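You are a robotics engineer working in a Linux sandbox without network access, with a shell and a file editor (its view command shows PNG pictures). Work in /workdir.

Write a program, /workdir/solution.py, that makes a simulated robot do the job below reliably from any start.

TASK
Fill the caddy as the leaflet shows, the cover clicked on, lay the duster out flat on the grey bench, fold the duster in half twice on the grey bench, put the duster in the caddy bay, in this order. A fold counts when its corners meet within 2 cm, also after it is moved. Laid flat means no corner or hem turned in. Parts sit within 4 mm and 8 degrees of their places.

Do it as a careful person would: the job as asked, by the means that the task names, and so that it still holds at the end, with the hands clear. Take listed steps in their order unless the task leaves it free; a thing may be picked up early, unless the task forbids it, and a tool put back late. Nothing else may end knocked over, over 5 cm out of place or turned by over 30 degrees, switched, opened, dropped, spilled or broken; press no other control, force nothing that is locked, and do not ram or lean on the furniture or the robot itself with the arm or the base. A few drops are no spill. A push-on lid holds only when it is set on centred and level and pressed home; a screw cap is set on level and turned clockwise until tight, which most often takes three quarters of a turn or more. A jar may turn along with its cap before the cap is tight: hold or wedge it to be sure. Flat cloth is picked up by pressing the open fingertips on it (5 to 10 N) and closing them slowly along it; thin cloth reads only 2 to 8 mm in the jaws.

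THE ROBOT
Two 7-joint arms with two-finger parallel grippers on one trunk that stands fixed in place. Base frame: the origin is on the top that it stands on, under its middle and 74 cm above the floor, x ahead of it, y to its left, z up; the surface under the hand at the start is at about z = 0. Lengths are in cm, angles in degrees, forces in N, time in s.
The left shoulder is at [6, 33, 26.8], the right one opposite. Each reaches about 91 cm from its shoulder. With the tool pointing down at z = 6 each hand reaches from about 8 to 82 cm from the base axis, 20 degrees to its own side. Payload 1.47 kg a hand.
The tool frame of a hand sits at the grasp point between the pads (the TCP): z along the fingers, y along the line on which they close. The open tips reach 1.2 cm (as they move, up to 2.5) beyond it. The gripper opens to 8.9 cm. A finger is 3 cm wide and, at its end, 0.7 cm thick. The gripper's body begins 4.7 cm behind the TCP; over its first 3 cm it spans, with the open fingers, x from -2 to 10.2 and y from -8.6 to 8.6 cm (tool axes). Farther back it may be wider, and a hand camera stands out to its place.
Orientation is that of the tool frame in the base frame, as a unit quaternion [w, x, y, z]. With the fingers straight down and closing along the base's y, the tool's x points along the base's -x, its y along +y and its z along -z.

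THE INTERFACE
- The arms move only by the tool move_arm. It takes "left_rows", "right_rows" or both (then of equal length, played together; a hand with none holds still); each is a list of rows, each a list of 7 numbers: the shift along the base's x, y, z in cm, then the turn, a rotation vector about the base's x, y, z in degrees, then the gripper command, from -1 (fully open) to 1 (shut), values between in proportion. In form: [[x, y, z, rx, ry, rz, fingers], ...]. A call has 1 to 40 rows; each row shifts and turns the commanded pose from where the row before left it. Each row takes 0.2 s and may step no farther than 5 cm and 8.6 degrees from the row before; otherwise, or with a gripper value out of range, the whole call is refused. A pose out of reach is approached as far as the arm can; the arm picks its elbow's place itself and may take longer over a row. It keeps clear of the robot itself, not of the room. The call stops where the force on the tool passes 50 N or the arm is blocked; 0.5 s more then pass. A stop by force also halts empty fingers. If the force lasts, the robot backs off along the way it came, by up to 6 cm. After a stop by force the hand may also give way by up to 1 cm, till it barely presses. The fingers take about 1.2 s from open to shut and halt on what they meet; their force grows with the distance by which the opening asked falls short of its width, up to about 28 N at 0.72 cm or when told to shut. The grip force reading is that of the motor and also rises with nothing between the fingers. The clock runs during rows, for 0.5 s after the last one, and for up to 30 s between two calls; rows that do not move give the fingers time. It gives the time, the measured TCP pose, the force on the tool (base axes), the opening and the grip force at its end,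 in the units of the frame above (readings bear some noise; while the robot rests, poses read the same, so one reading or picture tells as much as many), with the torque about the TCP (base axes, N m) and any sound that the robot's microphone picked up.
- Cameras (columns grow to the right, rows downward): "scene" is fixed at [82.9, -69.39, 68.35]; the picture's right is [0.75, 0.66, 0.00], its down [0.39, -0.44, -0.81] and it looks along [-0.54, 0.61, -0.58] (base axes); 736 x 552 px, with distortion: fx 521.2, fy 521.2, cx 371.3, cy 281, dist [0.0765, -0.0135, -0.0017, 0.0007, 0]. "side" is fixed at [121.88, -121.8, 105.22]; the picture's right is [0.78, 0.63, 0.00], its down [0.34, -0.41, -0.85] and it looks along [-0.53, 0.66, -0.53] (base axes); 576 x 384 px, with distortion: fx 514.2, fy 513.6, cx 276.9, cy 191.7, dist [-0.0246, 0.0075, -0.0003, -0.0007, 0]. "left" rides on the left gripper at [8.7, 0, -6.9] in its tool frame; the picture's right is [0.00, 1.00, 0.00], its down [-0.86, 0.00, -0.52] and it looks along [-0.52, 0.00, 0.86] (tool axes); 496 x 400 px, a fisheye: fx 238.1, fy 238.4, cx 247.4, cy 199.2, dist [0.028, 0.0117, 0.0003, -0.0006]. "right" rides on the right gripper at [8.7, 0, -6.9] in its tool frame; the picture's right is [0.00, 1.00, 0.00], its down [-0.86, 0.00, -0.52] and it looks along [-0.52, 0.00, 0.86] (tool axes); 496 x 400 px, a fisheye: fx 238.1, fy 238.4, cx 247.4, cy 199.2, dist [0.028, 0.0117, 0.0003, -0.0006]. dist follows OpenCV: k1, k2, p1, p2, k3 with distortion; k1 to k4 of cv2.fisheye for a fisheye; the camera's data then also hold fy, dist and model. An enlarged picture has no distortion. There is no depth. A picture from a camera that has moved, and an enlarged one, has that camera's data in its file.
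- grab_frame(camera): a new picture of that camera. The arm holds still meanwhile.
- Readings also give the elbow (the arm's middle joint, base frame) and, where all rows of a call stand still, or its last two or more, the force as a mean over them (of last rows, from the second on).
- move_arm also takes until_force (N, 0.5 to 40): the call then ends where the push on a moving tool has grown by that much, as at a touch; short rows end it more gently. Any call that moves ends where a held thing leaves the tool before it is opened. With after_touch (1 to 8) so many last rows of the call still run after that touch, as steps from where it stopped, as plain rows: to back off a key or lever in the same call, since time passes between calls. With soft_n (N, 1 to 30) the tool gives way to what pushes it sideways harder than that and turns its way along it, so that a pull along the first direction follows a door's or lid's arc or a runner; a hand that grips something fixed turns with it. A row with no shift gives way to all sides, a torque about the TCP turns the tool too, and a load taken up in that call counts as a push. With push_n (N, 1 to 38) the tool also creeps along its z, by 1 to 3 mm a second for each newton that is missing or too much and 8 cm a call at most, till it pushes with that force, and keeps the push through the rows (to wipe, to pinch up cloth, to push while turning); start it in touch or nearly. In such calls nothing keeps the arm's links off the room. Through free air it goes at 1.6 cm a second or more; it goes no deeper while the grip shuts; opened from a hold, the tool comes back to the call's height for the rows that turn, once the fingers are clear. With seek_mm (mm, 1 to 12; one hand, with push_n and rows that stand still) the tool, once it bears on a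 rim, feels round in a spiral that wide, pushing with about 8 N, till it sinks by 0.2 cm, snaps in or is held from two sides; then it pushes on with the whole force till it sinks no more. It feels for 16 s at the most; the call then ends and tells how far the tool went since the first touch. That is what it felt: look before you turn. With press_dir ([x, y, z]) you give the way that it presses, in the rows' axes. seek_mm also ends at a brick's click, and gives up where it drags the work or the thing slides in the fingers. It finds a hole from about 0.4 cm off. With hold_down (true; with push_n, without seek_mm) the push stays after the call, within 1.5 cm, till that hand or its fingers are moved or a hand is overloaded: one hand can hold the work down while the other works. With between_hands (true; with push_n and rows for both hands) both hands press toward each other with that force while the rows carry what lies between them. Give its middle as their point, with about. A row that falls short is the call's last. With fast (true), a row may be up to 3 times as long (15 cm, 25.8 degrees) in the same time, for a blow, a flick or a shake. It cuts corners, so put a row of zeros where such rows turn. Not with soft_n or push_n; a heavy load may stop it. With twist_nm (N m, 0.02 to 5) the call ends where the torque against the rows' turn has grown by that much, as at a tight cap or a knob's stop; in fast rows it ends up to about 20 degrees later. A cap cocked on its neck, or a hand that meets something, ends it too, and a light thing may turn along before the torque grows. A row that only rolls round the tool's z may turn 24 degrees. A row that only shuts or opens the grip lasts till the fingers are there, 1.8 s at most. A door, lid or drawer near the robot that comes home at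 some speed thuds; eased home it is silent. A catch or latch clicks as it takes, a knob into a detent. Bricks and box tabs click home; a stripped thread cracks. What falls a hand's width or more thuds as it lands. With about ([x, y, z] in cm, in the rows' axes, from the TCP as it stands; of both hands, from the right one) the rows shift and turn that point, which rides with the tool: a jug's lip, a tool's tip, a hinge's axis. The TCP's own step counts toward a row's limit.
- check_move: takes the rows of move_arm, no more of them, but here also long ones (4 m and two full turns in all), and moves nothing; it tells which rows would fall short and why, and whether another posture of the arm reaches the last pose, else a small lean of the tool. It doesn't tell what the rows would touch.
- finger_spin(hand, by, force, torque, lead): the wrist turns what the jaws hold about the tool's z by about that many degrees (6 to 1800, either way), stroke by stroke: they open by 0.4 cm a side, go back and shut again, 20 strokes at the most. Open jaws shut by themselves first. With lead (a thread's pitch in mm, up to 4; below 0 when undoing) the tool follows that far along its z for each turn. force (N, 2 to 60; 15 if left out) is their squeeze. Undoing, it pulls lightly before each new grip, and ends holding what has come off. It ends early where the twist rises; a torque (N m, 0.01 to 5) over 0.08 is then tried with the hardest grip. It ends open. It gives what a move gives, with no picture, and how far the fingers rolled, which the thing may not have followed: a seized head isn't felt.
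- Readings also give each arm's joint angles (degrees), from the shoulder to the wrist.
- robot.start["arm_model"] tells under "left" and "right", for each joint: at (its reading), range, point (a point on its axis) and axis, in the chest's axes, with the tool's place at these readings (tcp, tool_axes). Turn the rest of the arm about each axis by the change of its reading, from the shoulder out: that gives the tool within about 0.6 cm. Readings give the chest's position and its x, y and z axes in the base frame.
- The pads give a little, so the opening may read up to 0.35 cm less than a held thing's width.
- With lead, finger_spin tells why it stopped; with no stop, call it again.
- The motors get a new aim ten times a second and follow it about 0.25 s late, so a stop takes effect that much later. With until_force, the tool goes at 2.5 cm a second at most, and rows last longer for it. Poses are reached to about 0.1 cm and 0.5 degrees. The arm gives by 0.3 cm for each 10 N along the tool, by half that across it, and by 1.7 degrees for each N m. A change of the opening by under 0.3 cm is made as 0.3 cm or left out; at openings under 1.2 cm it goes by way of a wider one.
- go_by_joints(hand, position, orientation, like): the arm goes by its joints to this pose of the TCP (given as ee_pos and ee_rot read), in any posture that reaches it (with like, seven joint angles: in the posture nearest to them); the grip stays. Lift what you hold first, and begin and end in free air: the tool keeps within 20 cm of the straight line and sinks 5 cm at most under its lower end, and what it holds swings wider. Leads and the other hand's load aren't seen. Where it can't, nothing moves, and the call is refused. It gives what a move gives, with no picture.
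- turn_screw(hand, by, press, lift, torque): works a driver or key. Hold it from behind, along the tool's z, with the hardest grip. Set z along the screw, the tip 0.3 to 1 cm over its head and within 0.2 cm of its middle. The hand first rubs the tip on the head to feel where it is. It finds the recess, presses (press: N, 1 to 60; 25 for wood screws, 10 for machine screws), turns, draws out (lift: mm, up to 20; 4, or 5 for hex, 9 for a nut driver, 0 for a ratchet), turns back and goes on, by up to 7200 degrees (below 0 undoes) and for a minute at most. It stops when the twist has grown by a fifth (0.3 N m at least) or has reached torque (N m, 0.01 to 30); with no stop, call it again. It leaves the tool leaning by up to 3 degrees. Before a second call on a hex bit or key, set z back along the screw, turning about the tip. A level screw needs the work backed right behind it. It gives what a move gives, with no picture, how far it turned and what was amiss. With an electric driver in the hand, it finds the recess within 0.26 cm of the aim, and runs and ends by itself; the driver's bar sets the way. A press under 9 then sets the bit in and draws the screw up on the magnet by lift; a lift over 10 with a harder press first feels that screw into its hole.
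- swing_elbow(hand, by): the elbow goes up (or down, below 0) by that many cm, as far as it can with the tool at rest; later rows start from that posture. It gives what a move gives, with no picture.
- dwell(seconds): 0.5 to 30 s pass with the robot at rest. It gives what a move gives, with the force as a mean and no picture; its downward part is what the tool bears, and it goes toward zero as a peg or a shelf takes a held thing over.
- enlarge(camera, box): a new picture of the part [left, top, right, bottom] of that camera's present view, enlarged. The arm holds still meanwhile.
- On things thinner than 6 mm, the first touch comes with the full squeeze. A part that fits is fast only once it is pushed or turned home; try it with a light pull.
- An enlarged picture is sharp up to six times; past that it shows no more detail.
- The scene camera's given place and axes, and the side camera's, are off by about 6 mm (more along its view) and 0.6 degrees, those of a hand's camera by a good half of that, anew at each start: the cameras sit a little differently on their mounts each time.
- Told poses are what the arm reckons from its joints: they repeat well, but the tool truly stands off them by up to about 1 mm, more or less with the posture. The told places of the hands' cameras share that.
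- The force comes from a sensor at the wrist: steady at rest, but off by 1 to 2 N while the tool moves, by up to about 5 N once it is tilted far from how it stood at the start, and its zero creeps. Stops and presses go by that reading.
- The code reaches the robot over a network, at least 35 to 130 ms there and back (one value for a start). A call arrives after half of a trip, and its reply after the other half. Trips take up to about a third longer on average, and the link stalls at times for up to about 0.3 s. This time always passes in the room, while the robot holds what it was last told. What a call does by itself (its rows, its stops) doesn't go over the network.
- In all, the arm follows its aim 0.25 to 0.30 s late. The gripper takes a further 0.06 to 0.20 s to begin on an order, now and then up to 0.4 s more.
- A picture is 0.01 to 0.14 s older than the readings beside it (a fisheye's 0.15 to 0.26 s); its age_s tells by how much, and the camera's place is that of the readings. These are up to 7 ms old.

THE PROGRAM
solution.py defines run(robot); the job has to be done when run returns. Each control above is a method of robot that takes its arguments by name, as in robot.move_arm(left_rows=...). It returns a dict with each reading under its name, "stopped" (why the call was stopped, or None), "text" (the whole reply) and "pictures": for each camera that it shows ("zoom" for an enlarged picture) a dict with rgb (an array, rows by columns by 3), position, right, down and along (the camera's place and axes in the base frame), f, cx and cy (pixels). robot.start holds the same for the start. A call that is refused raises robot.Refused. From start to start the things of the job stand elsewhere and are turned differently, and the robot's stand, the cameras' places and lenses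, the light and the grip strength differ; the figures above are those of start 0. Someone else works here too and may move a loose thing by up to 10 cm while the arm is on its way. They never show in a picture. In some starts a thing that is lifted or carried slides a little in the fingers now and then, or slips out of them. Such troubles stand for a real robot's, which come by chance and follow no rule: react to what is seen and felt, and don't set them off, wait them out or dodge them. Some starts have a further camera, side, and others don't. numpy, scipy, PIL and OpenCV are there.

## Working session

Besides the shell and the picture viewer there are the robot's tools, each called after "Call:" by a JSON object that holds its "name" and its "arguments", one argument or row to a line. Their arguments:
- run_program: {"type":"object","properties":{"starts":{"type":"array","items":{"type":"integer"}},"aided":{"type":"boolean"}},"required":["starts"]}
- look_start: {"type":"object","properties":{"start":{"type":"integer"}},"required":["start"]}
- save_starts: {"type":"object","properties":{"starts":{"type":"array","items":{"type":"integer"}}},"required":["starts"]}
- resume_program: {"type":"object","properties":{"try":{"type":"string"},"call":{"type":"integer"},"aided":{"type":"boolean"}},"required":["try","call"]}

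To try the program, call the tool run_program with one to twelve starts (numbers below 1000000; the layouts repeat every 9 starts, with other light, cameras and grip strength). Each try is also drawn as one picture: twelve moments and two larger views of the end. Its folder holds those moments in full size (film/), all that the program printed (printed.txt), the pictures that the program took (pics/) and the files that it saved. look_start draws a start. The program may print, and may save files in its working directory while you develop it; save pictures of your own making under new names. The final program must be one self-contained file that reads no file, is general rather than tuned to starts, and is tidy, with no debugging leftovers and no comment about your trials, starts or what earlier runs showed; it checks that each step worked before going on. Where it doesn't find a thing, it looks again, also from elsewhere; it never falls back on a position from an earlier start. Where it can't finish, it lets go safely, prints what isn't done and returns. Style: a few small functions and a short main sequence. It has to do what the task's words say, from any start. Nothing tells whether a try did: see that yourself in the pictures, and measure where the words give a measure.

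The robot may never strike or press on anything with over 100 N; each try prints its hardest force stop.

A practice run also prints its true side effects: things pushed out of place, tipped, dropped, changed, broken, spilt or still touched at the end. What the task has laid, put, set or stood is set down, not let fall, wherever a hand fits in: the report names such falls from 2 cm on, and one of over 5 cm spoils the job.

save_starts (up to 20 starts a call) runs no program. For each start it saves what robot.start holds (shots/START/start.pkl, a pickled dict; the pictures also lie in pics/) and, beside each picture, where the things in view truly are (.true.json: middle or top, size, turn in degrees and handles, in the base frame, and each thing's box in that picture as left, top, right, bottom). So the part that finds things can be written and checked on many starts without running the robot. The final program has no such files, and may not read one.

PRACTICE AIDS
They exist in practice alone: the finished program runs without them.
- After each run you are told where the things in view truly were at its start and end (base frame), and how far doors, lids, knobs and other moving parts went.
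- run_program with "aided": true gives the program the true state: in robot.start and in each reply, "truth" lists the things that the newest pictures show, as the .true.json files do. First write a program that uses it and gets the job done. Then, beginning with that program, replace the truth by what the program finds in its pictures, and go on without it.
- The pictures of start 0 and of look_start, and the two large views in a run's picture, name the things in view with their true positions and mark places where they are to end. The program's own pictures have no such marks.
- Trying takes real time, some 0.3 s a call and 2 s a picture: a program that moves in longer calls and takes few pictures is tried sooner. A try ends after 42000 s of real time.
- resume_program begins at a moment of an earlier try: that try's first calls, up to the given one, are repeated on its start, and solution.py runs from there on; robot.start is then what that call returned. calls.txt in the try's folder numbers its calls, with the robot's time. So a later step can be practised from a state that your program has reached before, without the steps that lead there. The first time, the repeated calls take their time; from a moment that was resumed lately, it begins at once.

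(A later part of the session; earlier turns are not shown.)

```bash
cd /workdir && cat src/h_fold.py src/z_main.py
```

```text
# ---------------------------------------------------------------- handling the duster

PINCH = 4.5
BITE = .9
HELD = 4.2
LAYER = .45
LOW = 1.5
DOUBLE_PINCH = 4.9, .38
STACK_PINCH = 8.7, .2
INSET = 6
SHORT = 4.8
SNUG = -.3, 1.3
BAY = np.array([4, 0, .6])
# The duster's sides after no, one and two folds, and how far its outline may stray from them.
SIZES = [((SIDE, SIDE), 1), ((30, 14.7), 2), ((14.8, 14.8), 2.3)]
OVER_RIM = [(-14, 29, 0, 0), (-14, 11, 0, 0), (-8, 7, 0, 0), (-3.5, 5, 0, 0), (5.1, 4.4, 0, 0), (4.5, 2, 0, 0), (4.5, .8, 0, 0),
            (1.1, 1.5, 0, 8.7), (1.1, 15, 0, 8.7)]
PAT = [(-3.2, 18, 0, 8.7), (-3.2, 4, 7, 8.7), (-3.2, .9, 7, 8.7), (-4.7, .9, 7, 5.7), (-3.2, 1.2, 7, 8.7), (-3.2, 5, 7, 8.7)]
TRAIL = [(-2, 36, 0, 0), (-8, 32, 0, 0), (3, 17, 0, 0), (15, 2, 0, 0), (15, -.3, 0, 0), (17, 1.5, 0, 4), (17, 15, 0, 4)]
HOLDS = list(product((1, -1), (0, -12, 12, -24, 24)))
ROLLS = {True: [(15, 0), (40, 0)], False: [(15, 0), (30, -15)]}
MILD = [hold for hold in HOLDS if abs(hold[1]) < 20]


def across(outward, side, tilt):
    """Tool axes that close along a direction, with the camera on one side or the other."""
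    return down(bearing(outward) + 90 * side, tilt)


def ways_along(origin, ahead, axes, steps):
    """Waypoints for the fingertips, each given as distance ahead, height, forward lean of the wrist and opening."""
    return [by_tips(origin + far * ahead + z * UP, lean(bearing(ahead), roll) @ axes, width) for far, z, roll, width in steps]


def pinch_ways(hem, outward, hold, width=PINCH, bite=BITE):
    """Four waypoints: down onto the cloth with the outer finger just inside a hem, and up again shut."""
    return ways_along(hem - bite * outward, -outward, across(outward, *hold),
                      [(9, 18, 0, width), (width / 2, 5, 0, width), (width / 2, .5, 0, width), (width - .3, 3.5, 0, 0)])


def set_down_ways(hem, outward, axes, z):
    """Nine waypoints that put a pinched hem down at a place, undo the pinch and stroke its pleat out."""
    return ways_along(hem - HELD * outward, outward, axes,
                      [(1.3, z + 1.5, 0, 0), (0, z - .3, 0, 0), (0, -.3, 0, 0), (2.3, z, 0, 5), (2.3, 5, 0, 5),
                       (-3.2, 5, 0, 1.3), (-3.2, .2, 0, 1.3), (0, .5, 0, 7.7), (0, 15, 0, 7.7)])


def trail_ways(hem, ahead, axes, roll):
    """Four waypoints that trail the hanging duster ahead, its lower hem coming to lie at a place."""
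    return ways_along(hem, ahead, axes, [(3, 33, roll, 0), (-2, 27, roll, 0), (4, 23.3, roll, 0), (20, 6.5, 0, 0)])


def part(stroke, first, last=None):
    return {hand: path[first:last] for hand, path in stroke.items()}


def rub(rig, stroke, force):
    """Presses the fingertips on the cloth at a waypoint, and opens or shuts them along it for the next one.

    Shut fingers first part a little and settle. Then the hand shifts so that the inner finger stays put.
    """
    rig.move(part(stroke, 0, 1), .5, until_force=3)
    first = max(rig.asked[hand] or max(rig.width(hand) + .8, 1.3) for hand in stroke)
    last = max(next(iter(stroke.values()))[1][2], .5)
    widths = np.r_[np.arange(first, max(last, 1.2), np.copysign(.45, last - first)), [last] * 4]
    rows = {}
    for hand, (here, there, *_) in stroke.items():
        way = unit(at_height(there[0] - here[0], 0))
        rows[hand] = [[0, 0, 0, 0, 0, 0, width] for width in [here[2]] * 4 + [first] * 7] + [
            [*way * abs(now - then) / 2 + (tip_length(now) - tip_length(then)) * UP, 0, 0, 0, now * (now > 1.2)]
            for then, now in zip(widths, widths[1:])]
    rig.play(rows, push_n=force, press_dir=[0, 0, -1])


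def pinch(rig, stroke, layers):
    """Takes up so many layers of cloth by a stroke's first waypoints."""
    rig.move(part(stroke, 1, 2))
    rub(rig, part(stroke, 2), 10)
    if any(not LAYER * (layers - .5) < rig.width(hand) < 3 for hand in stroke):
        rub(rig, {hand: [rig.pose(hand), path[2]] for hand, path in stroke.items()}, 7)
        raise Setback('the pinch missed the cloth')


def lay(rig, stroke):
    """Takes the cloth through a stroke whose last three waypoints let go of it."""
    rig.move(part(stroke, 0, -3), 1.5, LAYER / 2)
    rig.move(part(stroke, -3, -2), .4)
    rig.move(part(stroke, -2), 2)


def lay_pressed(rig, stroke, force=7):
    """Takes the cloth through a stroke, and undoes the pinch with the fingertips pressed on it."""
    rig.move(part(stroke, 0, -3), 1.5, LAYER / 2)
    rub(rig, part(stroke, -3), force)
    rig.move(part(stroke, -1))


def lay_smooth(rig, stroke):
    """Takes the cloth through a stroke that ends with setting its hem down."""
    lay_pressed(rig, part(stroke, 0, -4))
    lay_pressed(rig, part(stroke, -4), 4)


def spread_paths(corner, inward, along, hem, ahead, asides):
    """The (cost, path) options for a hand that takes a corner, with the trailing at each of two distances aside."""
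    for hold, later, (roll, last) in product(HOLDS, HOLDS, ROLLS[ahead[0] > 0]):
        axes = lean(bearing(ahead), last) @ across(ahead, *later)
        path = pinch_ways(corner + 1.5 * along, -inward, hold)
        path += ways_along(corner + 1.5 * along, inward, path[0][1], [(7, 13, 0, 0)])
        narrow, wide = (trail_ways(hem + aside, ahead, axes, roll) + set_down_ways(hem + aside + SIDE * ahead, ahead, axes, LOW)
                        for aside in asides)
        path = [(*wide[0][:2], PINCH)] + path[1:] + narrow + narrow[3::-1] + wide
        twist = Rotation.from_matrix(axes @ path[1][1].T).magnitude()
        if twist < 2.6:
            yield twist + 2 * (hold[0] != later[0]) + (abs(hold[1]) + abs(later[1]) + roll / 4 + abs(last)) / 40, path


def spreads(rig, squares, tips):
    """The strokes that could lay the duster out by the two ends of a hem, on the best of the squares that will do."""
    (_, first, (onward, first_in)), (_, second, (second_in, back)) = tips
    corners = (first, first_in, onward), (second, second_in, back)
    narrow = np.linalg.norm(np.subtract(*(corner + HELD * inward + 1.5 * along for corner, inward, along in corners))) / 2
    options = []
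    for (cost, place, away), sign in product(squares, (1, -1)):
        ahead, left = sign * away, np.cross(UP, away)
        if len(options) < 80 and unit(np.cross(second - first, UP)) @ ahead > -.4:
            paths = {hand: list(spread_paths(*corner, place - SIDE / 2 * ahead, ahead,
                                             np.outer([np.clip(narrow - .5, 7, 12), 14], side * left)))
                     for hand, side, corner in zip(HANDS, (1, -1), corners[::-sign])}
            options += [(cost + extra, stroke, place, ahead) for extra, stroke in rig.pairs(paths)]
    return options


def spread(rig, eyes, options):
    """Lifts the duster with both hands, pulls it taut between them and lays it out."""
    _, stroke, place, ahead = rig.take_up(options)
    pinch(rig, stroke, 1)
    eyes.duster, eyes.trailed = place, ahead
    rig.move(part(stroke, 3, 6), 2.5, LAYER / 2)
    rig.move(part(stroke, 22, 23), .4, LAYER / 2, until_force=2)
    narrow, wide = (np.linalg.norm(stroke['left'][k][0] - stroke['right'][k][0]) for k in (5, 22))
    share = max(np.linalg.norm(rig.pose('left')[0] - rig.pose('right')[0]) - .6 - narrow, 0) / (wide - narrow)
    lay_smooth(rig, {h: [between(*ways, share) for ways in zip(path[6:18], path[23:])] for h, path in stroke.items()})


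def first_fold_paths(hem, onward, spine, ahead):
    """The (cost, path) options for a hand that lifts the duster by the middle of a hem and trails both halves out."""
    for (side, tilt), later, roll in product(HOLDS, (0, -12, 12), (45, 30)):
        path = pinch_ways(hem, onward, (side, tilt), bite=-PINCH / 2)
        path += ways_along(hem, onward, path[0][1], [(-2, 16, 0, 0)])
        path += ways_along(spine, ahead, across(ahead, side, tilt + later), [
            (-24, 16, 0, 0), (-12, 11.5, roll / 2, 0), (-3, 3.5, roll, 0), (0, 1.3, roll, 0),
            (-.5, 2, roll, 3), (3, 7, roll, 3), (3, 16, 10, 3)])
        yield abs(tilt) / 25 + abs(later) / 12 + (45 - roll) / 7, path


def first_folds(rig, squares, corners):
    """The strokes that could fold the flat duster."""
    options, hems = [], (corners + np.roll(corners, -1, 0)) / 2
    hems += 1.5 * unit(corners.mean(0) - hems)
    for (cost, place, away), sign in product(squares, (1, -1)):
        ahead, left = sign * away, np.cross(UP, away)
        if len(options) < 160:
            ends = np.roll(hems, -np.argmax(hems @ left), 0)[::2]
            onward, half = sign * np.cross(unit(ends[0] - ends[1]), UP), np.linalg.norm(ends[0] - ends[1]) / 2 - .3
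            strip = place + [(12, 15, 0), (-3, 15, 0), (-3, -15, 0), (12, -15, 0)] @ turn(UP, bearing(ahead)).T
            cost += 3 * (rig.choose(second_folds(strip)) is None)
            paths = {hand: list(first_fold_paths(end, onward, place + 12 * ahead + side * half * left, ahead))
                     for hand, end, side in zip(HANDS, ends, (1, -1))}
            options += [(cost + extra, stroke, -ahead) for extra, stroke in rig.pairs(paths)]
    return options


def fold_once(rig, eyes, corners):
    """Folds the flat duster. Gives the way that the hems come to face."""
    _, stroke, way = rig.take_up(first_folds(rig, lanes(eyes), corners))
    pinch(rig, stroke, 1)
    lay(rig, part(stroke, 3))
    return way


def second_folds(corners):
    """The strokes that could fold a strip's third side onto its first, where the pinched hem flips flat as it is let go."""
    start, end = corners[2:].mean(0), corners[:2].mean(0)
    ahead = unit(end - start)
    for hand, (side, tilt), later in product(HANDS, HOLDS, (0, -12, 12)):
        axes = across(-ahead, side, tilt + later)
        path = pinch_ways(start, -ahead, (side, tilt), *DOUBLE_PINCH)
        path += ways_along(start, ahead, axes, [(8.6, 7, 12, 0), (15.6, 9.5, 28, 0)])
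        path += ways_along(end - SHORT * ahead, ahead, axes,
                           [(-3.3, 7, 35, 0), (0, 3, 35, 0), (-.9, 3.7, 35, 3.2), (2, 7.5, 35, 3.2), (2, 15, 15, 3.2)])
        yield abs(tilt) / 25 + abs(later) / 8, {hand: path}


def fold_again(rig, corners):
    _, stroke = rig.take_up(second_folds(np.roll(corners, 1, 0)))
    pinch(rig, stroke, 2)
    lay(rig, part(stroke, 3))


def sweeps(corners):
    """The strokes that could brush a turned-back hem out toward the first side."""
    ahead = np.cross(unit(corners[1] - corners[0]), UP)
    for hand, hold in product(HANDS, MILD):
        steps = [(-12, 18, 0, 1.5), (-12, 3.8, 0, 1.5), (-8, 3, 0, 1.5), (.5, 2.8, 0, 1.5), (.5, 15, 0, 1.5)]
        yield abs(hold[1]) / 12, {hand: ways_along(.4 * corners[0] + .6 * corners[1], ahead, across(ahead, *hold), steps)}


def carries(rig, cost, hand, lift, paths, ignore=()):
    """The option, if any is safe, of a lifting stroke and the best of some strokes to go on with."""
    now = rig.posture(hand, lift[-1])
    best = rig.choose([(cost + np.abs(rig.posture(hand, path[0]) - now).max() / 120, {hand: path}) for path in paths], ignore)
    return [(best[0], {hand: lift}, best[1])] if best else []


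def carry(rig, eyes, options, layers):
    """Lifts the duster with one hand and lays it down elsewhere. Gives the turn that it got."""
    options = list(options)
    _, lift, onward = rig.take_up(options, [] if rig.choose(options) else ['caddy'])
    pinch(rig, lift, layers)
    rig.move(part(lift, 3), 1.5, LAYER / 2)
    rig.begin(onward)
    hand, = lift
    eyes.duster = at_height(onward[hand][-5][0], 0)
    lay_pressed(rig, onward)
    return onward[hand][0][1] @ lift[hand][0][1].T


def pat(rig, corners):
    """Pats the hems that the second fold brought together: one finger rests on the duster, the other pushes its edge."""
    outward = unit(corners[0] - corners[1])
    edge = corners[0] - 1.3 * np.cross(UP, outward)
    options = [(abs(hold[1]) / 12, {hand: ways_along(edge, outward, across(outward, *hold), PAT)})
               for hand, hold in product(HANDS, MILD)]
    if rig.choose(options):
        _, stroke = rig.take_up(options)
        rig.move(part(stroke, 1, 2))
        rig.move(part(stroke, 2), .3)


def shelvings(rig, eyes, corners):
    """The ways to lift the folded duster next to its loose corners and trail it into the bay."""
    along = unit(corners[1] - corners[0])
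    hem, outward = corners[0] + INSET * along, np.cross(along, UP)
    p, axes = eyes.poses['caddy']
    frames = [axes @ turn(UP, quarter) for quarter in (90, 180, 270)]
    for hand, hold in product(HANDS, MILD):
        lift = pinch_ways(hem, outward, hold, *STACK_PINCH)
        lift += ways_along(hem, -outward, lift[0][1], [(13, 11, 0, 0), (13, 29, 0, 0)])
        yield from carries(rig, abs(hold[1]) / 12, hand, lift, [
            ways_along(p + axes @ BAY + frame @ (0, INSET - 6.3, 0), frame[:, 0], across(frame[:, 0], *hold), OVER_RIM)
            for frame in frames], ['caddy'])


def nudges(eyes, corners):
    """The strokes that could slide the duster's loose corners snug into a corner of the bay."""
    p, axes = eyes.poses['caddy']
    hems = unit(corners[0] + corners[1] - corners[2] - corners[3])
    twist = turn(UP, (bearing(axes[:, 0]) - bearing(hems) + 45) % 90 - 45)
    sides = np.array([hems, np.cross(hems, UP)])
    start = corners[0] - (4.8, 4.8) @ sides
    end = at_height(p + axes @ BAY, 0) + twist @ (np.add(SNUG, 4.6) @ sides)
    for hand, hold in product(HANDS, MILD):
        axes = across(hems, *hold)
        yield abs(hold[1]) / 12, {hand: [by_tips(start + z * UP, axes, 5) for z in (18, 6, 1.5)]
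                                  + [by_tips(end + z * UP, twist @ axes, 5) for z in (2.7, 18)]}


def nudge(rig, eyes, corners):
    _, stroke = rig.take_up(nudges(eyes, corners), ['caddy'])
    rig.move(part(stroke, 1, 2))
    rig.move(part(stroke, 2, 3), .5, until_force=3)
    rig.move(part(stroke, 3, 4), .3, push_n=4, press_dir=[0, 0, -1])
    rig.move(part(stroke, 4))


def hauls(rig, eyes, outline, loose):
    """The ways to lift the top layer alone, best by a loose corner, so that the duster falls open, and trail it over the bench."""
    (_, place, away), *_ = lanes(eyes)
    for (like, corner, (along, inward)), hand, hold in product(tips_of(outline), HANDS, MILD):
        lift = pinch_ways(corner + 2.2 * along, -inward, hold, min(3 + rig.whim / 2, PINCH), .8)
        lift += ways_along(corner, inward, lift[0][1], [(7, 33, 0, 0)])
        yield from carries(rig, abs(hold[1]) / 12 - like + np.linalg.norm(corner - loose) / 10, hand, lift, [
            ways_along(place, ahead, across(ahead, side, 0), TRAIL)
            for ahead in (turn(UP, 30) @ away, turn(UP, -30) @ away) for side in (1, -1)])


def hem_ends(eyes, outline):
    """Pairs of the outline's pointed places, counter-clockwise, with the doubt that they are the two ends of a hem.

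    The hem that trailed in the last laying is the one to trust.
    """
    tips, rated = list(tips_of(outline)), []
    for i, j in permutations(range(len(tips)), 2):
        (one, here, _), (other, there, _) = tips[i], tips[j]
        length = np.linalg.norm(there - here)
        straight = np.linalg.norm(np.linspace(here, there, 20)[:, None] - outline, axis=2).min(1).max() < 2
        passed = sum(max(0, 1 + tip[0] / 1.5) for tip in (tips * 2)[i + 1:j + len(tips) * (j < i)])
        if 14 < length < SIDE + 2:
            rated.append((3 * passed - one - other - 2 * (straight and length > SIDE - 3) + (here + there) @ eyes.trailed / 20
                          + eyes.rig.chance.random() * eyes.rig.whim / 4, (tips[i], tips[j])))
    return sorted(rated, key=lambda entry: entry[0])


def open_out(rig, eyes, outline, loose, folded):
    """Spreads the duster with both hands. If it is folded, stays doubled or is out of their reach, one shakes it out."""
    squares, options, areas = lanes(eyes), [], eyes.areas
    areas.append(cv2.contourArea(outline[:, :2].astype(np.float32)) / SIDE ** 2)
    doubled = folded or len(areas) > 3 and max(areas[-3:]) < min(max(areas[:-3]) + .08, .7)
    for doubt, tips in hem_ends(eyes, outline):
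        if not doubled and all(cost > 3 * doubt + 4 for cost, *_ in options):
            options += [(cost + 3 * doubt, *rest) for cost, *rest in spreads(rig, squares, tips)]
    if options:
        spread(rig, eyes, options)
    else:
        areas.clear()
        carry(rig, eyes, hauls(rig, eyes, outline, loose), 1)


def tend_duster(rig, eyes, steps):
    """Looks at the duster and takes it one step further; steps lists those made since it lay flat."""
    folds = steps.count('folded')
    outline, views = see_duster(eyes, 1.8 if folds == 2 else .3)
    if folds == 2:
        outline = evenly(outline[ConvexHull(outline[:, :2]).vertices])
    corners, stray = box_of(outline, eyes.hems)
    sides, slack = SIZES[folds]
    stray = max(stray, *np.abs(np.linalg.norm(corners - np.roll(corners, -1, 0), axis=1) - sides * 2))
    creased = folds == 2 and 'nudged' not in steps and creasing(views, corners) > .08
    p, axes = eyes.poses['caddy']
    outside = np.abs((outline - p) @ axes - BAY).max() - 10.2
    if stray > slack or rig.whim > (1 if creased else 3):
        open_out(rig, eyes, outline, corners[0], folds > 0)
        steps.clear()
    elif folds == 0:
        eyes.hems = fold_once(rig, eyes, corners)
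        steps.append('folded')
    elif folds == 1:
        fold_again(rig, corners)
        steps.append('folded')
    elif creased:
        rig.move(rig.take_up(sweeps(np.roll(corners, 1, 0)), ['caddy'])[1], 1.5)
        raise Setback('a hem was turned back')
    elif outside > 3:
        eyes.review_caddy()
        pat(rig, corners)
        eyes.hems = carry(rig, eyes, shelvings(rig, eyes, corners), 4) @ eyes.hems
    elif outside > 0 or 'nudged' not in steps:
        steps.append('nudged')
        nudge(rig, eyes, corners)
    else:
        return True
    return False


# ---------------------------------------------------------------- the job

def persist(rig, what, tries, step, *arguments):
    """Repeats a step till it tells that it is done, letting go after each setback."""
    rig.whim = 0
    for _ in range(tries):
        try:
            if step(*arguments):
                return True
            rig.whim = 0
        except (Setback, rig.robot.Refused) as setback:
            print(f'Setback ({what}): {setback}')
            rig.whim += 1
            rig.let_go()
    print(f'Not done: {what}')
    return False


def fill_caddy(rig, eyes):
    return (persist(rig, 'finding the caddy and the board', 4, eyes.survey)
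            and all(persist(rig, f'placing the {name}', 12, stow, rig, eyes, name) for name in PARTS))


def run(robot):
    rig = Rig(robot)
    eyes = Eyes(rig)
    if fill_caddy(rig, eyes):
        persist(rig, 'folding and stowing the duster', 36, tend_duster, rig, eyes, [])
```

```bash
cd /workdir && cat src/d_things.py src/e_eyes.py src/f_parts.py
```

```text
# ---------------------------------------------------------------- things

def marker(colour):
    """The cap, and as much of the barrel as shows above a socket."""
    return [barrel(colour, (.68, 7.4), (.68, 11.1), (.5, 11.25)), barrel('white', (.66, 3.4), (.66, 7.4))]


# Each thing stands on its frame's origin, and is looked for by its first piece.
SHAPES = {
    'caddy': [block('teal', 28.05, 20.05, 0, .6), block('teal', 20.1, 20.1, 0, 2.55, x=4.05),
              barrel('teal', (2.42, .6), (2.42, 3.9), x=-10, y=6.85),
              barrel('orange', (1.1, .6), (1.1, 4.05), x=-8, y=1.2)],
    'board': [block('wood', 8.4, 2.9, .9, 3.75, x=4.3, y=5), block('green', 20, 20, .2, .9)],
    'bottle': [barrel('blue', (1.87, 0), (1.87, 8.25), (1.3, 8.55)), barrel('white', (1.1, 8.55), (1.1, 9.8), (.67, 11.4))],
    'cover': [barrel('white', (1.45, 3.3), (1.45, 3.35))],
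    'black marker': marker('dark'),
    'orange marker': marker('orange'),
    'eraser': [block('red', 6.9, 3.55, .7, 3.15), block('felt', 6.9, 3.5, 0, .7)],
}
# The ways in which a thing can lie besides upright, as turns about its x and y.
TUMBLES = {'bottle': [(0, 90)], 'black marker': [(0, 90)], 'orange marker': [(0, 90)],
           'eraser': [(90, 0), (180, 0), (0, 90)]}
# The score from which a fit counts.
SURE = {'caddy': .55, 'board': .45, 'bottle': .5, 'cover': .82, 'black marker': .53, 'orange marker': .53, 'eraser': .47}
FLAT = (3, 3, .01, .01, .01, 20)
LEVEL = (2, 2, 2, .01, .01, 20)
FREE = (2, 2, 2, 20, 20, 20)


def find(views, name, around, radius):
    """The pose of a thing that best fits the views, and its score."""
    pieces, best = SHAPES[name], (None, 0)
    spans = np.geomspace(max(np.ptp(piece.points) for piece in pieces) / 4 + .3, .2, 7)
    fixed = name in ('caddy', 'board')
    heights = pieces[0].middle[2:] if fixed else np.arange(.7, 13)
    for place, long_way in islice(spots(views, pieces[0], around, radius, heights), 12 if pieces[0].colour == 'dark' else 5):
        for tumble, yaw, loose in product([(0, 0)] + TUMBLES.get(name, []), (long_way, long_way + 180),
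                                          [FLAT] if fixed else [LEVEL, FREE]):
            axes = turn(UP, yaw) @ turn((*tumble, 0), 1)
            pose, score = fit(views, pieces, (place - axes @ pieces[0].middle, axes), loose, spans)
            if min((pose[0] + piece.points @ pose[1].T)[:, 2].min() for piece in pieces) < -.7:
                continue
            if score - .04 * (loose is FREE) > best[1]:
                best = pose, score - .04 * (loose is FREE)
    return best


def posts_of(name, pose):
    """Posts that cover a thing."""
    for piece in SHAPES[name]:
        points = pose[0] + piece.points @ pose[1].T
        ways = np.linalg.eigh(np.cov(points[:, :2].T))[1]
        radius, length = np.ptp(points[:, :2] @ ways, axis=0) / 2
        if points[:, 2].max() > 1:
            for along in np.linspace(radius - length, length - radius, round(2 * length / radius - 1)):
                yield *points.mean(0)[:2] + along * ways[:, 1], radius, points[:, 2].max()


class Eyes:
    """Looks with the hands' cameras, and keeps the poses of the things found."""

    def __init__(self, rig):
        self.rig, self.poses, self.looks = rig, {}, 0
        self.duster, self.hems, self.trailed, self.areas = np.array([30., 0, 0]), heading(0), np.zeros(3), []
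        self.fix = {h: np.zeros(6) for h in HANDS}
        self.first = {h: (rig.pose(h), self.shoot(h)) for h in HANDS}

    def shoot(self, hand, target=None, span=None):
        """The hand camera's whole view, or an enlarged one of span cm round a target."""
        if span is None:
            return View(self.rig.robot.grab_frame(camera=hand)['pictures'][hand], hand, self.fix[hand])
        (then, first), now = self.first[hand], self.rig.pose(hand)
        point, size = then[0] + then[1] @ now[1].T @ (target - now[0]), np.array(first.rgb.shape[1::-1])
        half = min(first.picture['f'] * np.arctan(span / 2 / np.linalg.norm(point - first.origin)), size[1] / 2 - 10)
        middle = np.clip(first.project(point), half, size - 1 - half)
        box = np.r_[middle - half, middle + half].astype(int).tolist()
        return View(self.rig.robot.enlarge(camera=hand, box=box)['pictures']['zoom'], hand, self.fix[hand])

    def look(self, target, span=None, count=2, hands=HANDS, distance=38):
        """Views of a place from different sides, and from others at each call."""
        views, taken, self.looks = [], [], self.looks + 1
        for _ in range(count):
            options = []
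            for hand, yaw, tilt in product(hands, range(0, 360, 30), (-10, 10, 30)):
                axes = down(yaw, tilt)
                p = target - axes @ ((8.7, 0, -6.9) + distance * np.array([-.33, 0, .945]))
                cost = (sum(3 * max(0, heading(yaw) @ heading(other) + .5) for other in taken) + (tilt + 10) / 30
                        + heading(yaw) @ heading(137 * self.looks) / 3)
                if p[0] > 12 and abs(p[1]) < 55:
                    options.append((cost, {hand: [(p, axes, OPEN)]}, hand, yaw))
            _, _, hand, yaw = self.rig.take_up(options)
            taken.append(yaw)
            views.append(self.shoot(hand, target, span))
        return views

    def note(self, name, pose):
        self.poses[name], self.rig.posts[name] = pose, list(posts_of(name, pose))

    def survey(self):
        """Finds the caddy and the board, and from the caddy's outline how the cameras sit on the hands."""
        views = [view for hand, y in zip(HANDS, (20, -20))
                 for view in self.look(np.array([33, y, 0]), hands=[hand], distance=50)]
        for name in ('caddy', 'board'):
            pose, score = find(views, name, (35, 0), 65)
            if score < SURE[name] / 4:
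                raise Setback(f'the {name} is not in sight')
            self.note(name, pose)
        pose = self.poses['caddy']
        views = [view for hand in HANDS for view in self.look(pose[0], 42, 3, [hand])]
        pose, score = fit(views, SHAPES['caddy'], pose, FLAT, [1.5, 1, .6, .3, .2, .15], list(self.fix.values()))
        if score < SURE['caddy']:
            raise Setback('the caddy is not clear to see')
        self.note('caddy', pose)
        self.search('board', [], [self.poses['board'][0]])
        return True

    def spot(self, names, place):
        """Looks round a place, notes those of the things that lie there, and tells which they are."""
        views = self.look(at_height(place, 3), 36)
        fits = {name: find(views, name, place, 17) for name in names}
        found = [name for name in names if fits[name][1] > SURE[name]]
        for name in found:
            self.note(name, fits[name][0])
        return found

    def search(self, name, others, places):
        """Looks for a thing at likely places, then all over the bench."""
        grid = sorted(product((18, 38, 58), range(-40, 41, 20)), key=lambda p: np.hypot(*(p - places[0][:2])))
        for place in places * 2 + grid:
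            try:
                if name in self.spot([name, *others], place):
                    return
            except (Setback, self.rig.robot.Refused):
                continue
        raise Setback(f'the {name} is not to be found')

    def review_caddy(self):
        """Looks at the caddy's seats and notes where it now stands. Gives the views."""
        pose = self.poses['caddy']
        views = self.look(pose[0] + pose[1] @ (-8, 0, 4), 38)
        pose, score = fit(views, SHAPES['caddy'], pose, FLAT, [3, 2, 1, .6, .3, .2, .15])
        if score > SURE['caddy']:
            self.note('caddy', pose)
        else:
            self.search('caddy', [], [pose[0]])
        return views

    def confirm(self, hand, name):
        """Checks from where the hand is that a thing has stayed in its place."""
        pieces, (p, axes) = SHAPES[name], self.poses[name]
        view = self.shoot(hand, p + axes @ pieces[0].middle, 12 + np.ptp(pieces[0].points))
        pose, score = fit([view], pieces, (p, axes), FLAT, [1, .6, .3, .2])
        if score < .3 or np.linalg.norm(pose[0] - p) > .65 + .15 * self.rig.whim:
            raise Setback(f'the {name} has moved')


# ---------------------------------------------------------------- filling the caddy

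# In the leaflet's order: the grip's height on the upright part, how much of its foot the fingers leave free,
# its seat in the caddy, how deep that is, what it goes onto, and the score from which it counts as seen there.
Part = namedtuple('Part', 'grip foot seat deep onto seen')
PARTS = {'bottle': Part(7.1, .4, (-10, 6.9, .6), 3.3, 'caddy', .5),
         'cover': Part(3.1, .3, (-10, 6.9, 9.15), 1.3, 'bottle', .6),
         'black marker': Part(9, .1, (-12.35, 1.2, .6), 3.3, 'caddy', .5),
         'orange marker': Part(9, .1, (-8, 1.2, .6), 3.3, 'caddy', .55),
         'eraser': Part(1.9, 1.5, (-9.9, -5.6, .6), 1, 'caddy', .63)}
# What shows of a part in its seat.
SEATED = {**SHAPES, 'eraser': [block('red', 6.9, 3.55, 1.2, 3.15)]}
TILTS = sorted({side * tilt for side in (1, -1) for tilt in (0, 20, 35, 45, 55, 65, 90, 110, 135, 160)})
STILL = [0] * 7
GRIPPED = .8


def seat(eyes, name):
    p, axes = eyes.poses['caddy']
    return p + axes @ PARTS[name].seat, axes @ turn(UP, 90)


def slant(axes):
    """The angle in radians by which the z of some axes is off straight down."""
    return np.arccos(np.clip(-axes[2, 2], -1, 1))


def depth(name, axes, point):
    """How far a part that is turned so reaches below one of its points."""
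    return max(point @ axes[2], *(((point - piece.points) @ axes[2]).max() for piece in SHAPES[name]))


def passes(rig, name, feet, reach):
    """Whether a part whose foot takes this way clears all that stands about."""
    way = np.concatenate([np.linspace(*leg, 40) for leg in zip(feet, feet[1:])])
    posts = np.array([post for other, posts in rig.posts.items() if other != name for post in posts])
    aside = np.linalg.norm(way[:, None, :2] - posts[:, :2], axis=2) - posts[:, 2]
    return not ((aside < reach + .8) & (way[:, 2:] < posts[:, 3] + .5)).any()


def grasps(name, start, end, grip):
    """The ways to hold a part that is turned so at the start and the end: tool axes in its frame, TCP and width."""
    for yaw, tilt in product(range(0, 360, 90 if name == 'eraser' else 15), TILTS):
        hold = down(yaw, tilt)
        ups = start[2] @ hold, end[2] @ hold
        if ups[0][2] < -.6 and ups[1][2] < -.4 and max(abs(ups[0][1]), abs(ups[1][1])) < (.4 if name == 'eraser' else .2):
            width = round(np.ptp(SHAPES[name][0].points @ hold[:, 1]), 1)
            deepest = min((PARTS[name].foot + 1.5 * abs(up[0]) - depth(name, axes, grip)) / up[2]
                          for up, axes in zip(ups, (start, end)))
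            yield hold, grip - max(tip_length(width) - deepest, 0) * hold[:, 2], width


def transfers(rig, name, pose, goal, spins):
    """The strokes that could take a part from a pose to a goal, which may be spun about its own axis."""
    body, upright = SHAPES[name][0], min(pose[1][2, 2], goal[1][2, 2]) > .9
    grip = PARTS[name].grip * UP if upright else body.middle
    for (hold, tcp, width), level in product(grasps(name, pose[1], goal[1], grip), (9, 15)):
        first, start = pose[1] @ hold, pose[0] + pose[1] @ tcp
        back, opening = first[:, 2] / first[2, 2], min(width + 1.7, OPEN)
        hanging = max(depth(name, axes, tcp) for _, axes in (pose, goal))
        lifted = start + 4 * UP
        high = lifted + max(level + hanging - lifted[2], 0) * back
        feet = np.array([lifted, high, at_height(goal[0] + goal[1] @ tcp, high[2])]) - (pose[1] @ tcp if upright else hanging * UP)
        if not passes(rig, name, feet[1 - upright:], np.ptp(body.points[:, :2]) / 2 if upright else hanging + 2):
            continue
        pick = [(start + rise * back, first, opening) for rise in (max(HOVER - start[2], 9), 5.5, 0)]
        for hand, spin in product(HANDS, spins):
            axes = goal[1] @ turn(UP, spin)
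            end, last = goal[0] + axes @ tcp, axes @ hold
            swing = Rotation.from_matrix(last @ first.T).magnitude()
            path = pick + [(lifted, first, width), (high, first, width), (at_height(end, high[2]), last, width),
                           (end, last, width), (end - 6 * last[:, 2], last, opening)]
            if swing < 3:
                yield 1.6 * slant(first) + .8 * slant(last) + swing / 3 + level / 20 + width, {hand: path}, hand


def rests(rig, eyes, name):
    """Free places on the board and in the bay, and the poses in which a part could be put down there."""
    body = SHAPES[name][0]
    tumbles = [(0, 90)] if 'marker' in name else [(0, 0), (0, 90)] + [(0, -90), (90, 0), (-90, 0)] * (name == 'eraser')
    places = ('board', (-4, -4, .9)), ('board', (4, -4, .9)), ('caddy', (6, 0, .6))
    for tumble, (thing, place), yaw in product(tumbles, places, range(0, 360, 45)):
        place, axes = eyes.poses[thing][0] + eyes.poses[thing][1] @ place, turn(UP, yaw) @ turn((*tumble, 0), 1)
        if thing == 'caddy' or passes(rig, name, [place, place], 4):
            yield place + depth(name, axes, body.middle) * UP - axes @ body.middle, axes


def plan_transfer(rig, eyes, name, ignore):
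    """The strokes that take a part to its seat or else to a rest from where it can get there, and where they take it."""
    (p, axes), goal = eyes.poses[name], seat(eyes, name)
    spins = range(0, 360, 180 if name == 'eraser' else 30)
    if name != 'eraser' and axes[2, 2] < .9:
        axes = turn(UP, bearing(axes[:, 2])) @ lean(0, 180 - np.degrees(slant(axes)))
    options = list(transfers(rig, name, (p, axes), goal, spins))
    if rig.choose(options, ignore):
        return options, None
    for rest in rests(rig, eyes, name):
        options = list(transfers(rig, name, (p, axes), rest, [0]))
        if rig.choose(options, ignore) and rig.choose(transfers(rig, name, rest, goal, spins), ignore):
            return options, rest
    raise Setback(f'no safe way to take the {name}')


def pick(rig, eyes, name, hand, path):
    """Closes the fingers on a part, looking on the way whether it's still there. Gives the rest of the path."""
    _, near, grasp, *onward = path
    eyes.confirm(hand, name)
    rig.move({hand: [near]})
    eyes.confirm(hand, name)
    rig.move({hand: [grasp]}, .5, until_force=5)
    short = (rig.pose(hand)[0] - grasp[0]) @ grasp[1]
    if np.linalg.norm(short) > 1.3:
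        raise Setback(f'the fingers met something above the {name}')
    rig.grip([hand], 0)
    if abs(rig.width(hand) - onward[0][2]) > .6:
        raise Setback(f'the {name} is not in the fingers')
    return [(p + short[2] * axes[:, 2], axes, 0) for p, axes, _ in (grasp, *onward)]


def lower(rig, hand, waypoint):
    """Lowers a part till it bears. Tells whether that is at the waypoint."""
    p, axes, _ = waypoint
    for force in (4, 6):
        rig.move({hand: [(p - 1.5 * UP, axes, 0)]}, .4, GRIPPED, until_force=force)
        if rig.pose(hand)[0][2] < p[2] + .5:
            return True
    return False


def insert(rig, name, hand, waypoint):
    """Lowers a part into its seat. Where it bears on the rim it feels for the hole, at need also from either side."""
    p, axes, _ = waypoint
    for aside in np.outer((0, .45, -.45), np.cross(axes[:, 1], UP)):
        rig.move({hand: [(at_height(p + aside, rig.pose(hand)[0][2]), axes, 0)]}, least=GRIPPED)
        if not lower(rig, hand, (p + aside, axes, 0)):
            rig.play({hand: [STILL] * 3}, push_n=10, seek_mm=5, press_dir=[0, 0, -1])
        if rig.pose(hand)[0][2] < p[2] + .6 * PARTS[name].deep:
            return
        rig.play({hand: [[0, 0, 1.5, 0, 0, 0, 0]]})
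    raise Setback(f'the {name} does not go in')


def transfer(rig, eyes, name):
    """Takes a part to its seat; if it can't get there, it is put back."""
    ignore = name, 'caddy', PARTS[name].onto
    options, rest = plan_transfer(rig, eyes, name, ignore)
    _, stroke, hand = rig.take_up(options, ignore)
    grasp, lifted, high, over, placed, _ = pick(rig, eyes, name, hand, stroke[hand])
    try:
        rig.move({hand: [lifted, high, over]}, least=GRIPPED)
        rig.sounds = ''
        if rest:
            lower(rig, hand, placed)
        else:
            if over[1][2, 2] < -.8:
                eyes.confirm(hand, 'caddy')
            insert(rig, name, hand, placed)
    except Setback:
        if rig.width(hand) > GRIPPED:
            p, axes, _ = rig.pose(hand)
            rig.move({hand: [(at_height(p, high[0][2]), axes, 0), high, lifted]}, least=GRIPPED)
            lower(rig, hand, grasp)
        raise
    rig.grip([hand], stroke[hand][-1][2])
    rig.move({hand: stroke[hand][-1:]})
    eyes.note(name, rest or seat(eyes, name))
    if rest:
        raise Setback(f'the {name} needs another grip')


def press_cover(rig, eyes):
    """Presses on the cover with the shut fingertips, ever harder, unless or until it is heard to snap on."""
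    def clicked():
        return rig.sounds.rfind('snap') > rig.sounds.rfind('pop')

    if clicked():
        return
    top = seat(eyes, 'cover')[0] + 3.4 * UP
    options = []
    for hand, yaw, tilt in product(HANDS, range(0, 360, 30), (0, 15)):
        axes = down(yaw, tilt)
        tips = top + 1.5 * np.sign(tilt) * axes[:, 0]
        options.append((tilt / 5, {hand: [by_tips(tips + rise * UP, axes, 0) for rise in (7, 1)]}, hand))
    _, stroke, hand = rig.take_up(options, ignore=('cover', 'bottle'))
    eyes.confirm(hand, 'caddy')
    rig.move(stroke)
    for force in (10, 18, 26, 33, 38):
        if not clicked():
            rig.play({hand: [STILL] * 8}, push_n=force, press_dir=[0, 0, -1])
    rig.rise()
    if not clicked() or not seated(eyes, 'cover'):
        raise Setback('the cover has not clicked on')


def seated(eyes, name):
    """Looks whether a part is in its seat."""
    views = eyes.review_caddy()
    pose, score = fit(views, SEATED[name], seat(eyes, name), LEVEL, [.6, .4, .25, .15])
    return score > PARTS[name].seen and np.abs(pose[0] - seat(eyes, name)[0]).max() < .5


def stow(rig, eyes, name):
    """Puts one part in its seat and looks whether it is there. On a later go it first looks where it has got to."""
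    again = rig.whim > 0
    under_hand = min((rig.pose(hand)[0] for hand in HANDS), key=lambda p: p[2])
    if not (again and seated(eyes, name)):
        if again or name not in eyes.poses:
            places = [eyes.poses[thing][0] for thing in (name, 'board', 'caddy') if thing in eyes.poses]
            eyes.search(name, list(PARTS)[list(PARTS).index(name) + 1:], [under_hand] * again + places)
        transfer(rig, eyes, name)
        if not seated(eyes, name):
            raise Setback(f'the {name} is not in its seat')
    eyes.note(name, seat(eyes, name))
    if name == 'cover':
        press_cover(rig, eyes)
    return True
```

```bash
cd /workdir && cat dev/spy.py dev/cspy.py dev/s21.py dev/cu.py dev/ev4.py dev/seq.sh; ls runs | tail -15; nproc
```

```text
# ---- dev spy
import builtins, pickle, time
np.set_printoptions(precision=2,suppress=True,linewidth=200)
_LOG=open('log.txt','w'); _RIG=[]; _VIEWS=[]
def note(*a): builtins.print('[%.0f #%d]'%(_RIG[0].now['t'],_N[0]) if _RIG else '',*a,file=_LOG,flush=True)
def print(*a): note('PRINT',*a); builtins.print(*a)
_N=[0]
def _wrap(owner,name,show):
    f=owner[name] if isinstance(owner,dict) else getattr(owner,name)
    def g(*a,**k):
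        r=f(*a,**k); show(r,*a,**k); return r
    if isinstance(owner,dict): owner[name]=g
    else: setattr(owner,name,g)
class _Robot:
    def __init__(s,r): s._r=r; s.start=r.start; s.Refused=r.Refused
    def __getattr__(s,n):
        def f(**k):
            _N[0]+=1
            try: x=getattr(s._r,n)(**k)
            except s.Refused as e: note('REFUSED',n,{a:np.round(b,1).tolist() if a!='hand' else b for a,b in k.items() if 'rows' not in a},str(e)[:100]); raise
            s.last=x
            ex=[l[:160] for l in x['text'].split('\n') if not l.startswith(('t:','left_','right_','chest','hardest','head pan','stops so','stopped','left joints','right joints'))] if n in('move_arm','go_by_joints') else []
            if n in('move_arm','go_by_joints') and (x['stopped'] or ex or len([a for a in k if 'rows' not in a]) and n=='move_arm'):
                note(' ',n,{a:b for a,b in k.items() if 'rows' not in a and n=='move_arm'},*[f"{h[0]} {np.array(x[h+'_ee_pos'])} F{np.array(x[h+'_force']).round(1)} w{x[h+'_grip_width']}" for h in HANDS if h+'_rows' in k or k.get('hand')==h],(x['stopped'] or '')[:60],*ex)
            return x
        return f
_wrap(Rig,'__init__',lambda r,s,*a:_RIG.append(s))
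_IN=[0]
_find=find
def find(views,name,*a):
    _IN[0]=1; r=_find(views,name,*a); _IN[0]=0
    note('find',name,r[0] and r[0][0],r[0] and 'yaw %.0f up %.2f'%(bearing(r[0][1][:,0]),r[0][1][2,2]),'%.2f'%r[1]); return r
_wrap(globals(),'fit',lambda r,views,pieces,pose,*a:_IN[0] or note('fit',len(views),[n for n in SHAPES if SHAPES[n] is pieces or SEATED[n] is pieces],r[0][0]-pose[0],'%.2f'%r[1]))
_wrap(Eyes,'shoot',lambda v,s,h,*a:_VIEWS.append(dict(n=_N[0],hand=h,pic=v.picture,fix=v.fix.copy(),truth=s.rig.robot.last.get('truth'),poses=dict(s.poses))))
_wrap(Rig,'choose',lambda r,s,*a,**k:r and len(next(iter(r[1].values())))>1 and note('chose %.2f'%r[0],list(r[1]),'room',s.margins([r[1]],*a[1:],**k)))
_run=run
def run(robot):
    t0=time.time()
    try: _run(_Robot(robot))
    finally:
        note('END real %.0f'%(time.time()-t0)); pickle.dump(_VIEWS,open('views.pkl','wb'))

# ---- dev cloth spy
_P={}
def _truth():
    for t in _RIG[0].robot.last.get('truth') or []:
        if t['name']=='duster': return t
def _rel(t):
    c=np.array(t['own_corners']); D=np.linalg.norm(c[:,None,:2]-c[:,:2],axis=2)
    return 'open %.2f top %.1f '%(t['lies_open'],t['top_z'])+str(c.round(1).tolist()).replace(' ','')+' d '+str(np.sort(D[np.triu_indices(4,1)]).round(1))
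def _saw(r,*a):
    t=_truth(); _VIEWS[-1]['outline']=r[0]
    note('SEE',t and _rel(t))
_wrap(globals(),'see_duster',_saw)
_wrap(globals(),'box_of',lambda r,*a:note('BOX',str(r[0][:,:2].round(1).tolist()).replace(' ',''),'stray %.1f'%r[1]))
for _n in ('spread','fold_once','fold_again','carry'): _wrap(globals(),_n,lambda r,*a,n=_n:note('DID',n))
def _who(p):
    t=_truth()
    if not t: return '?'
    d=np.linalg.norm(np.array(t['own_corners'])*(1,1,0)-p,axis=1); return 'c%d:%.1f'%(d.argmin(),d.min())
_wrap(globals(),'hem_ends',lambda G,rig,outline:note('TIPS',*['%.1f %s'%(s,_who(p)) for s,p,_ in tips_of(outline)]))
_wrap(globals(),'spreads',lambda o,rig,sq,tips:note('TRY',*[_who(t[1]) for t in tips],len(o)))
_EV=[]
def _ev(kind,**k): _EV.append(dict(kind=kind,n=_N[0],par={a:globals()[a] for a in _P.get('names',())},**k)); pickle.dump(_EV,open('events.pkl','wb'))
_pinch=pinch
def pinch(rig,stroke,layers):
    t=_truth()
    try: _pinch(rig,stroke,layers)
    finally: _ev('pinch',layers=layers,stroke=stroke,truth=t,w={h:rig.width(h) for h in stroke},pose={h:rig.pose(h) for h in stroke})
_wrap(globals(),'see_duster',lambda r,*a:_ev("see",outline=r[0],truth=_truth()))
_wrap(globals(),'creasing',lambda r,*a:note('CREASE %.3f'%r))
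for _n in ('fold_once','fold_again','carry'): _wrap(globals(),_n,lambda r,*a:_ev('lay',r=r,stroke=[e for e in _EV if e['kind']=='pinch'][-1]['stroke']))
def resume_from(path):
    def fill(rig,eyes):
        D=pickle.load(open(path,'rb'))
        for v in D: eyes.fix[v['hand']][:]=v['fix']
        for n,p in D[-1]['poses'].items(): eyes.note(n,p)
        return True
    globals()['fill_caddy']=fill
_SN=[]; _SC={}; _EYES=[]
_wrap(Eyes,'__init__',lambda r,s,*a:_EYES.append(s))
def _jpg(rgb,w=400): return cv2.imencode('.jpg',cv2.resize(rgb[...,::-1],(w,w*rgb.shape[0]//rgb.shape[1]),interpolation=cv2.INTER_AREA))[1]
def snap(rig,tag,hands,scene=True,span=16):
    T=[rig.pose(h)[0]+2.4*rig.pose(h)[1][:,2] for h in hands]
    for h,t in zip(hands,T):
        _SN.append((tag,_N[0],h,_jpg(_EYES[0].shoot(h,t-UP,span).picture['rgb']))); _VIEWS.pop()
    if scene:
        P=rig.robot.start['pictures'].get('scene') or rig.robot.grab_frame(camera='scene')['pictures']['scene']
        d=np.mean(T,0)-P['position']; z=d@P['along']; c=np.array([P['cx']+P['f']*(d@P['right'])/z,P['cy']+P['f']*(d@P['down'])/z]); r=P['f']*(6+16*len(hands))/2/z
        c=np.clip(c,r,np.array(P['rgb'].shape[1::-1])-1-r)
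        _SN.append((tag,_N[0],'scene',_jpg(rig.robot.enlarge(camera='scene',box=np.r_[c-r,c+r].astype(int).tolist())['pictures']['zoom']['rgb'],500)))
    t=_truth(); note('SNAP',tag,*[x.round(1) for x in T],t and str(np.round(t['own_corners'],1).tolist()).replace(' ',''))
    pickle.dump(_SN,open('snaps.pkl','wb'))
_wrap(globals(),'nudge',lambda r,*a:(note('DID nudge'),_ev('lay',r=np.eye(3),stroke={'left':0})))
_wrap(globals(),'pat',lambda r,*a:note('DID pat'))

# ---- study: close-ups of the loose corner after the pat and after the nudge
_CU=[]
def closeups(rig,tag,corners,looks):
    eyes=_EYES[0]; out=unit(corners[0]-corners[1]); target=corners[0]+.15*(corners[2]-corners[0])+1.5*UP
    for off,tilt0 in looks:
        opts=[]
        for hand,dy,tilt in product(HANDS,(0,-15,15,-30,30),(-25,-10,5,19)):
            axes=down(bearing(-out)+off+dy,tilt); p=target-axes@((8.7,0,-6.9)+32*np.array([-.33,0,.945]))
            opts.append((abs(dy)/15+abs(tilt-tilt0)/10,{hand:[(p,axes,OPEN)]},hand,dy,tilt))
        try: _,_,hand,dy,tilt=rig.take_up(opts)
        except Setback: note('no closeup',off); continue
        v=eyes.shoot(hand,target,16); _VIEWS.pop()
        _CU.append(dict(tag=tag,n=_N[0],hand=hand,pic=v.picture,fix=v.fix.copy(),truth=_truth(),corners=corners,off=off+dy,tilt=tilt)); pickle.dump(_CU,open('closeups.pkl','wb'))
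_wrap(globals(),'pat',lambda r,rig,corners:closeups(rig,'pat',corners,[(0,-25),(0,5),(45,-10),(90,5)]))
_wrap(globals(),'nudge',lambda r,rig,eyes,corners:closeups(rig,'bay',corners,[(45,5),(225,19)]))
# python3 dev/cu.py GLOB TAG cols w [slice]
exec(open('/workdir/dev/vload.py').read())
ims=[]
for d in sum((sorted(glob.glob('/workdir/runs/'+g)) for g in sys.argv[1].split(',')),[]):
  for c in pickle.load(open(d+'/closeups.pkl','rb')):
    if c['tag']!=sys.argv[2]: continue
    V=View(c['pic'],c['hand'],c['fix']); im=c['pic']['rgb'][...,::-1]; im=np.clip(im*(225/np.percentile(im,98)),0,255).astype(np.uint8).copy()
    if c['truth']:
        for q in V.project(np.array(c['truth']['own_corners'])): cv2.circle(im,tuple(int(x) for x in q),2,(0,0,255),-1)
    cv2.putText(im,'%s %d/%d'%(d[-3:],c['off'],c['tilt']),(5,25),0,.9,(0,255,0),2); ims.append(im)
if len(sys.argv)>5: ims=eval('ims[%s]'%sys.argv[5])
print(ims[0].shape); mont(ims,cols=int(sys.argv[3]),w=int(sys.argv[4]))
# layer offsets (u: from spine 1, v: from spine 2) relative to the bottom corner, after fold 1, fold 2 and the carry
import sys,glob,pickle,numpy as np
for d in sorted(sum((glob.glob('runs/'+g) for g in sys.argv[1:]),[])):
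    try: E=pickle.load(open(d+'/events.pkl','rb'))
    except Exception: continue
    order=None
    for i,e in enumerate(E):
        if e['kind']!='lay': continue
        p=[x for x in E[:i] if x['kind']=='pinch'][-1]; see=next((x for x in E[i:] if x['kind']=='see'),None)
        if not see or not see['truth']: continue
        T=see['truth']; c=np.array(T['own_corners']); mx=np.linalg.norm(c[:,None,:2]-c[:,:2],axis=2).max()
        show=lambda:' '.join('%4.1f,%4.1f|'%((c[k]-c[order[0]])@u,(c[k]-c[order[0]])@v) for k in order[1:])+' MAX %.1f 3D %.1f z%s w%.1f'%(mx,np.linalg.norm(c-np.roll(c,1,0),axis=1).max(),','.join('%.1f'%z for z in c[order,2]),*p['w'].values())
        if len(e['stroke'])==2:
            u=e['r']; v=np.cross(u,[0,0,1.]); o=np.argsort(-c@v); c0=np.array(p['truth']['own_corners']); on=np.cross(p['pose']['left'][0]-p['pose']['right'][0],[0,0,1.]); on*=np.sign(np.cross(e['stroke']['left'][-1][0]-e['stroke']['right'][-1][0],[0,0,1.])@-u); R,L=(x[np.argsort(-c0[x]@on)] for x in (o[:2],o[2:])); order=[*R,*L[::-1]]
            print('\n'+d[14:],*e['par'].values(),'AB'[R[1]%2],'%.1f,%.1f'%tuple(p['w'].values()),'F1 %4.1f,%4.1f %4.1f,%4.1f'%tuple((c[k[1]]-c[k[0]])@w for k in (R,L) for w in (u,v)),end='')
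        elif order and p['layers']==2: print('  F2',*e['par'].values(),show(),end='')
        elif order and p['layers']==4:
            a0=np.cross(next(iter(p['stroke'].values()))[0][1][:,1],[0,0,1.]); a1=e['r']@a0; an=np.arctan2(a1[1],a1[0])-np.arctan2(a0[1],a0[0])
            Rz=np.array([[np.cos(an),-np.sin(an),0],[np.sin(an),np.cos(an),0],[0,0,1]]); u,v=Rz@u,Rz@v
            print('  CA',*e['par'].values(),show(),'o%.2f'%T['lies_open'],end='')
print()
for d in runs/$1; do echo -n "${d#*start}: "; grep -E "SEE|PRINT|DID|BOX|CREASE" $d/log.txt | sed -E 's/.*SEE open ([0-9.]+).*/\1/; s/.*stray (.*)/(\1)/; s/.*DID spread/S/; s/.*DID fold_once/F1/; s/.*DID fold_again/F2/; s/.*DID carry/C/; s/.*DID nudge/N/; s/.*DID pat/P/; s/.*CREASE 0(.*)/c\1/; s/.*: (.{1,14}).*/[\1]/' | tr '\n' ' '; echo; done
096_start219
097_start219
098_start219
099_start225
099_start226
099_start227
099_start228
099_start229
099_start230
099_start231
099_start233
099_start236
099_start237
099_start245
099_start246
2
```

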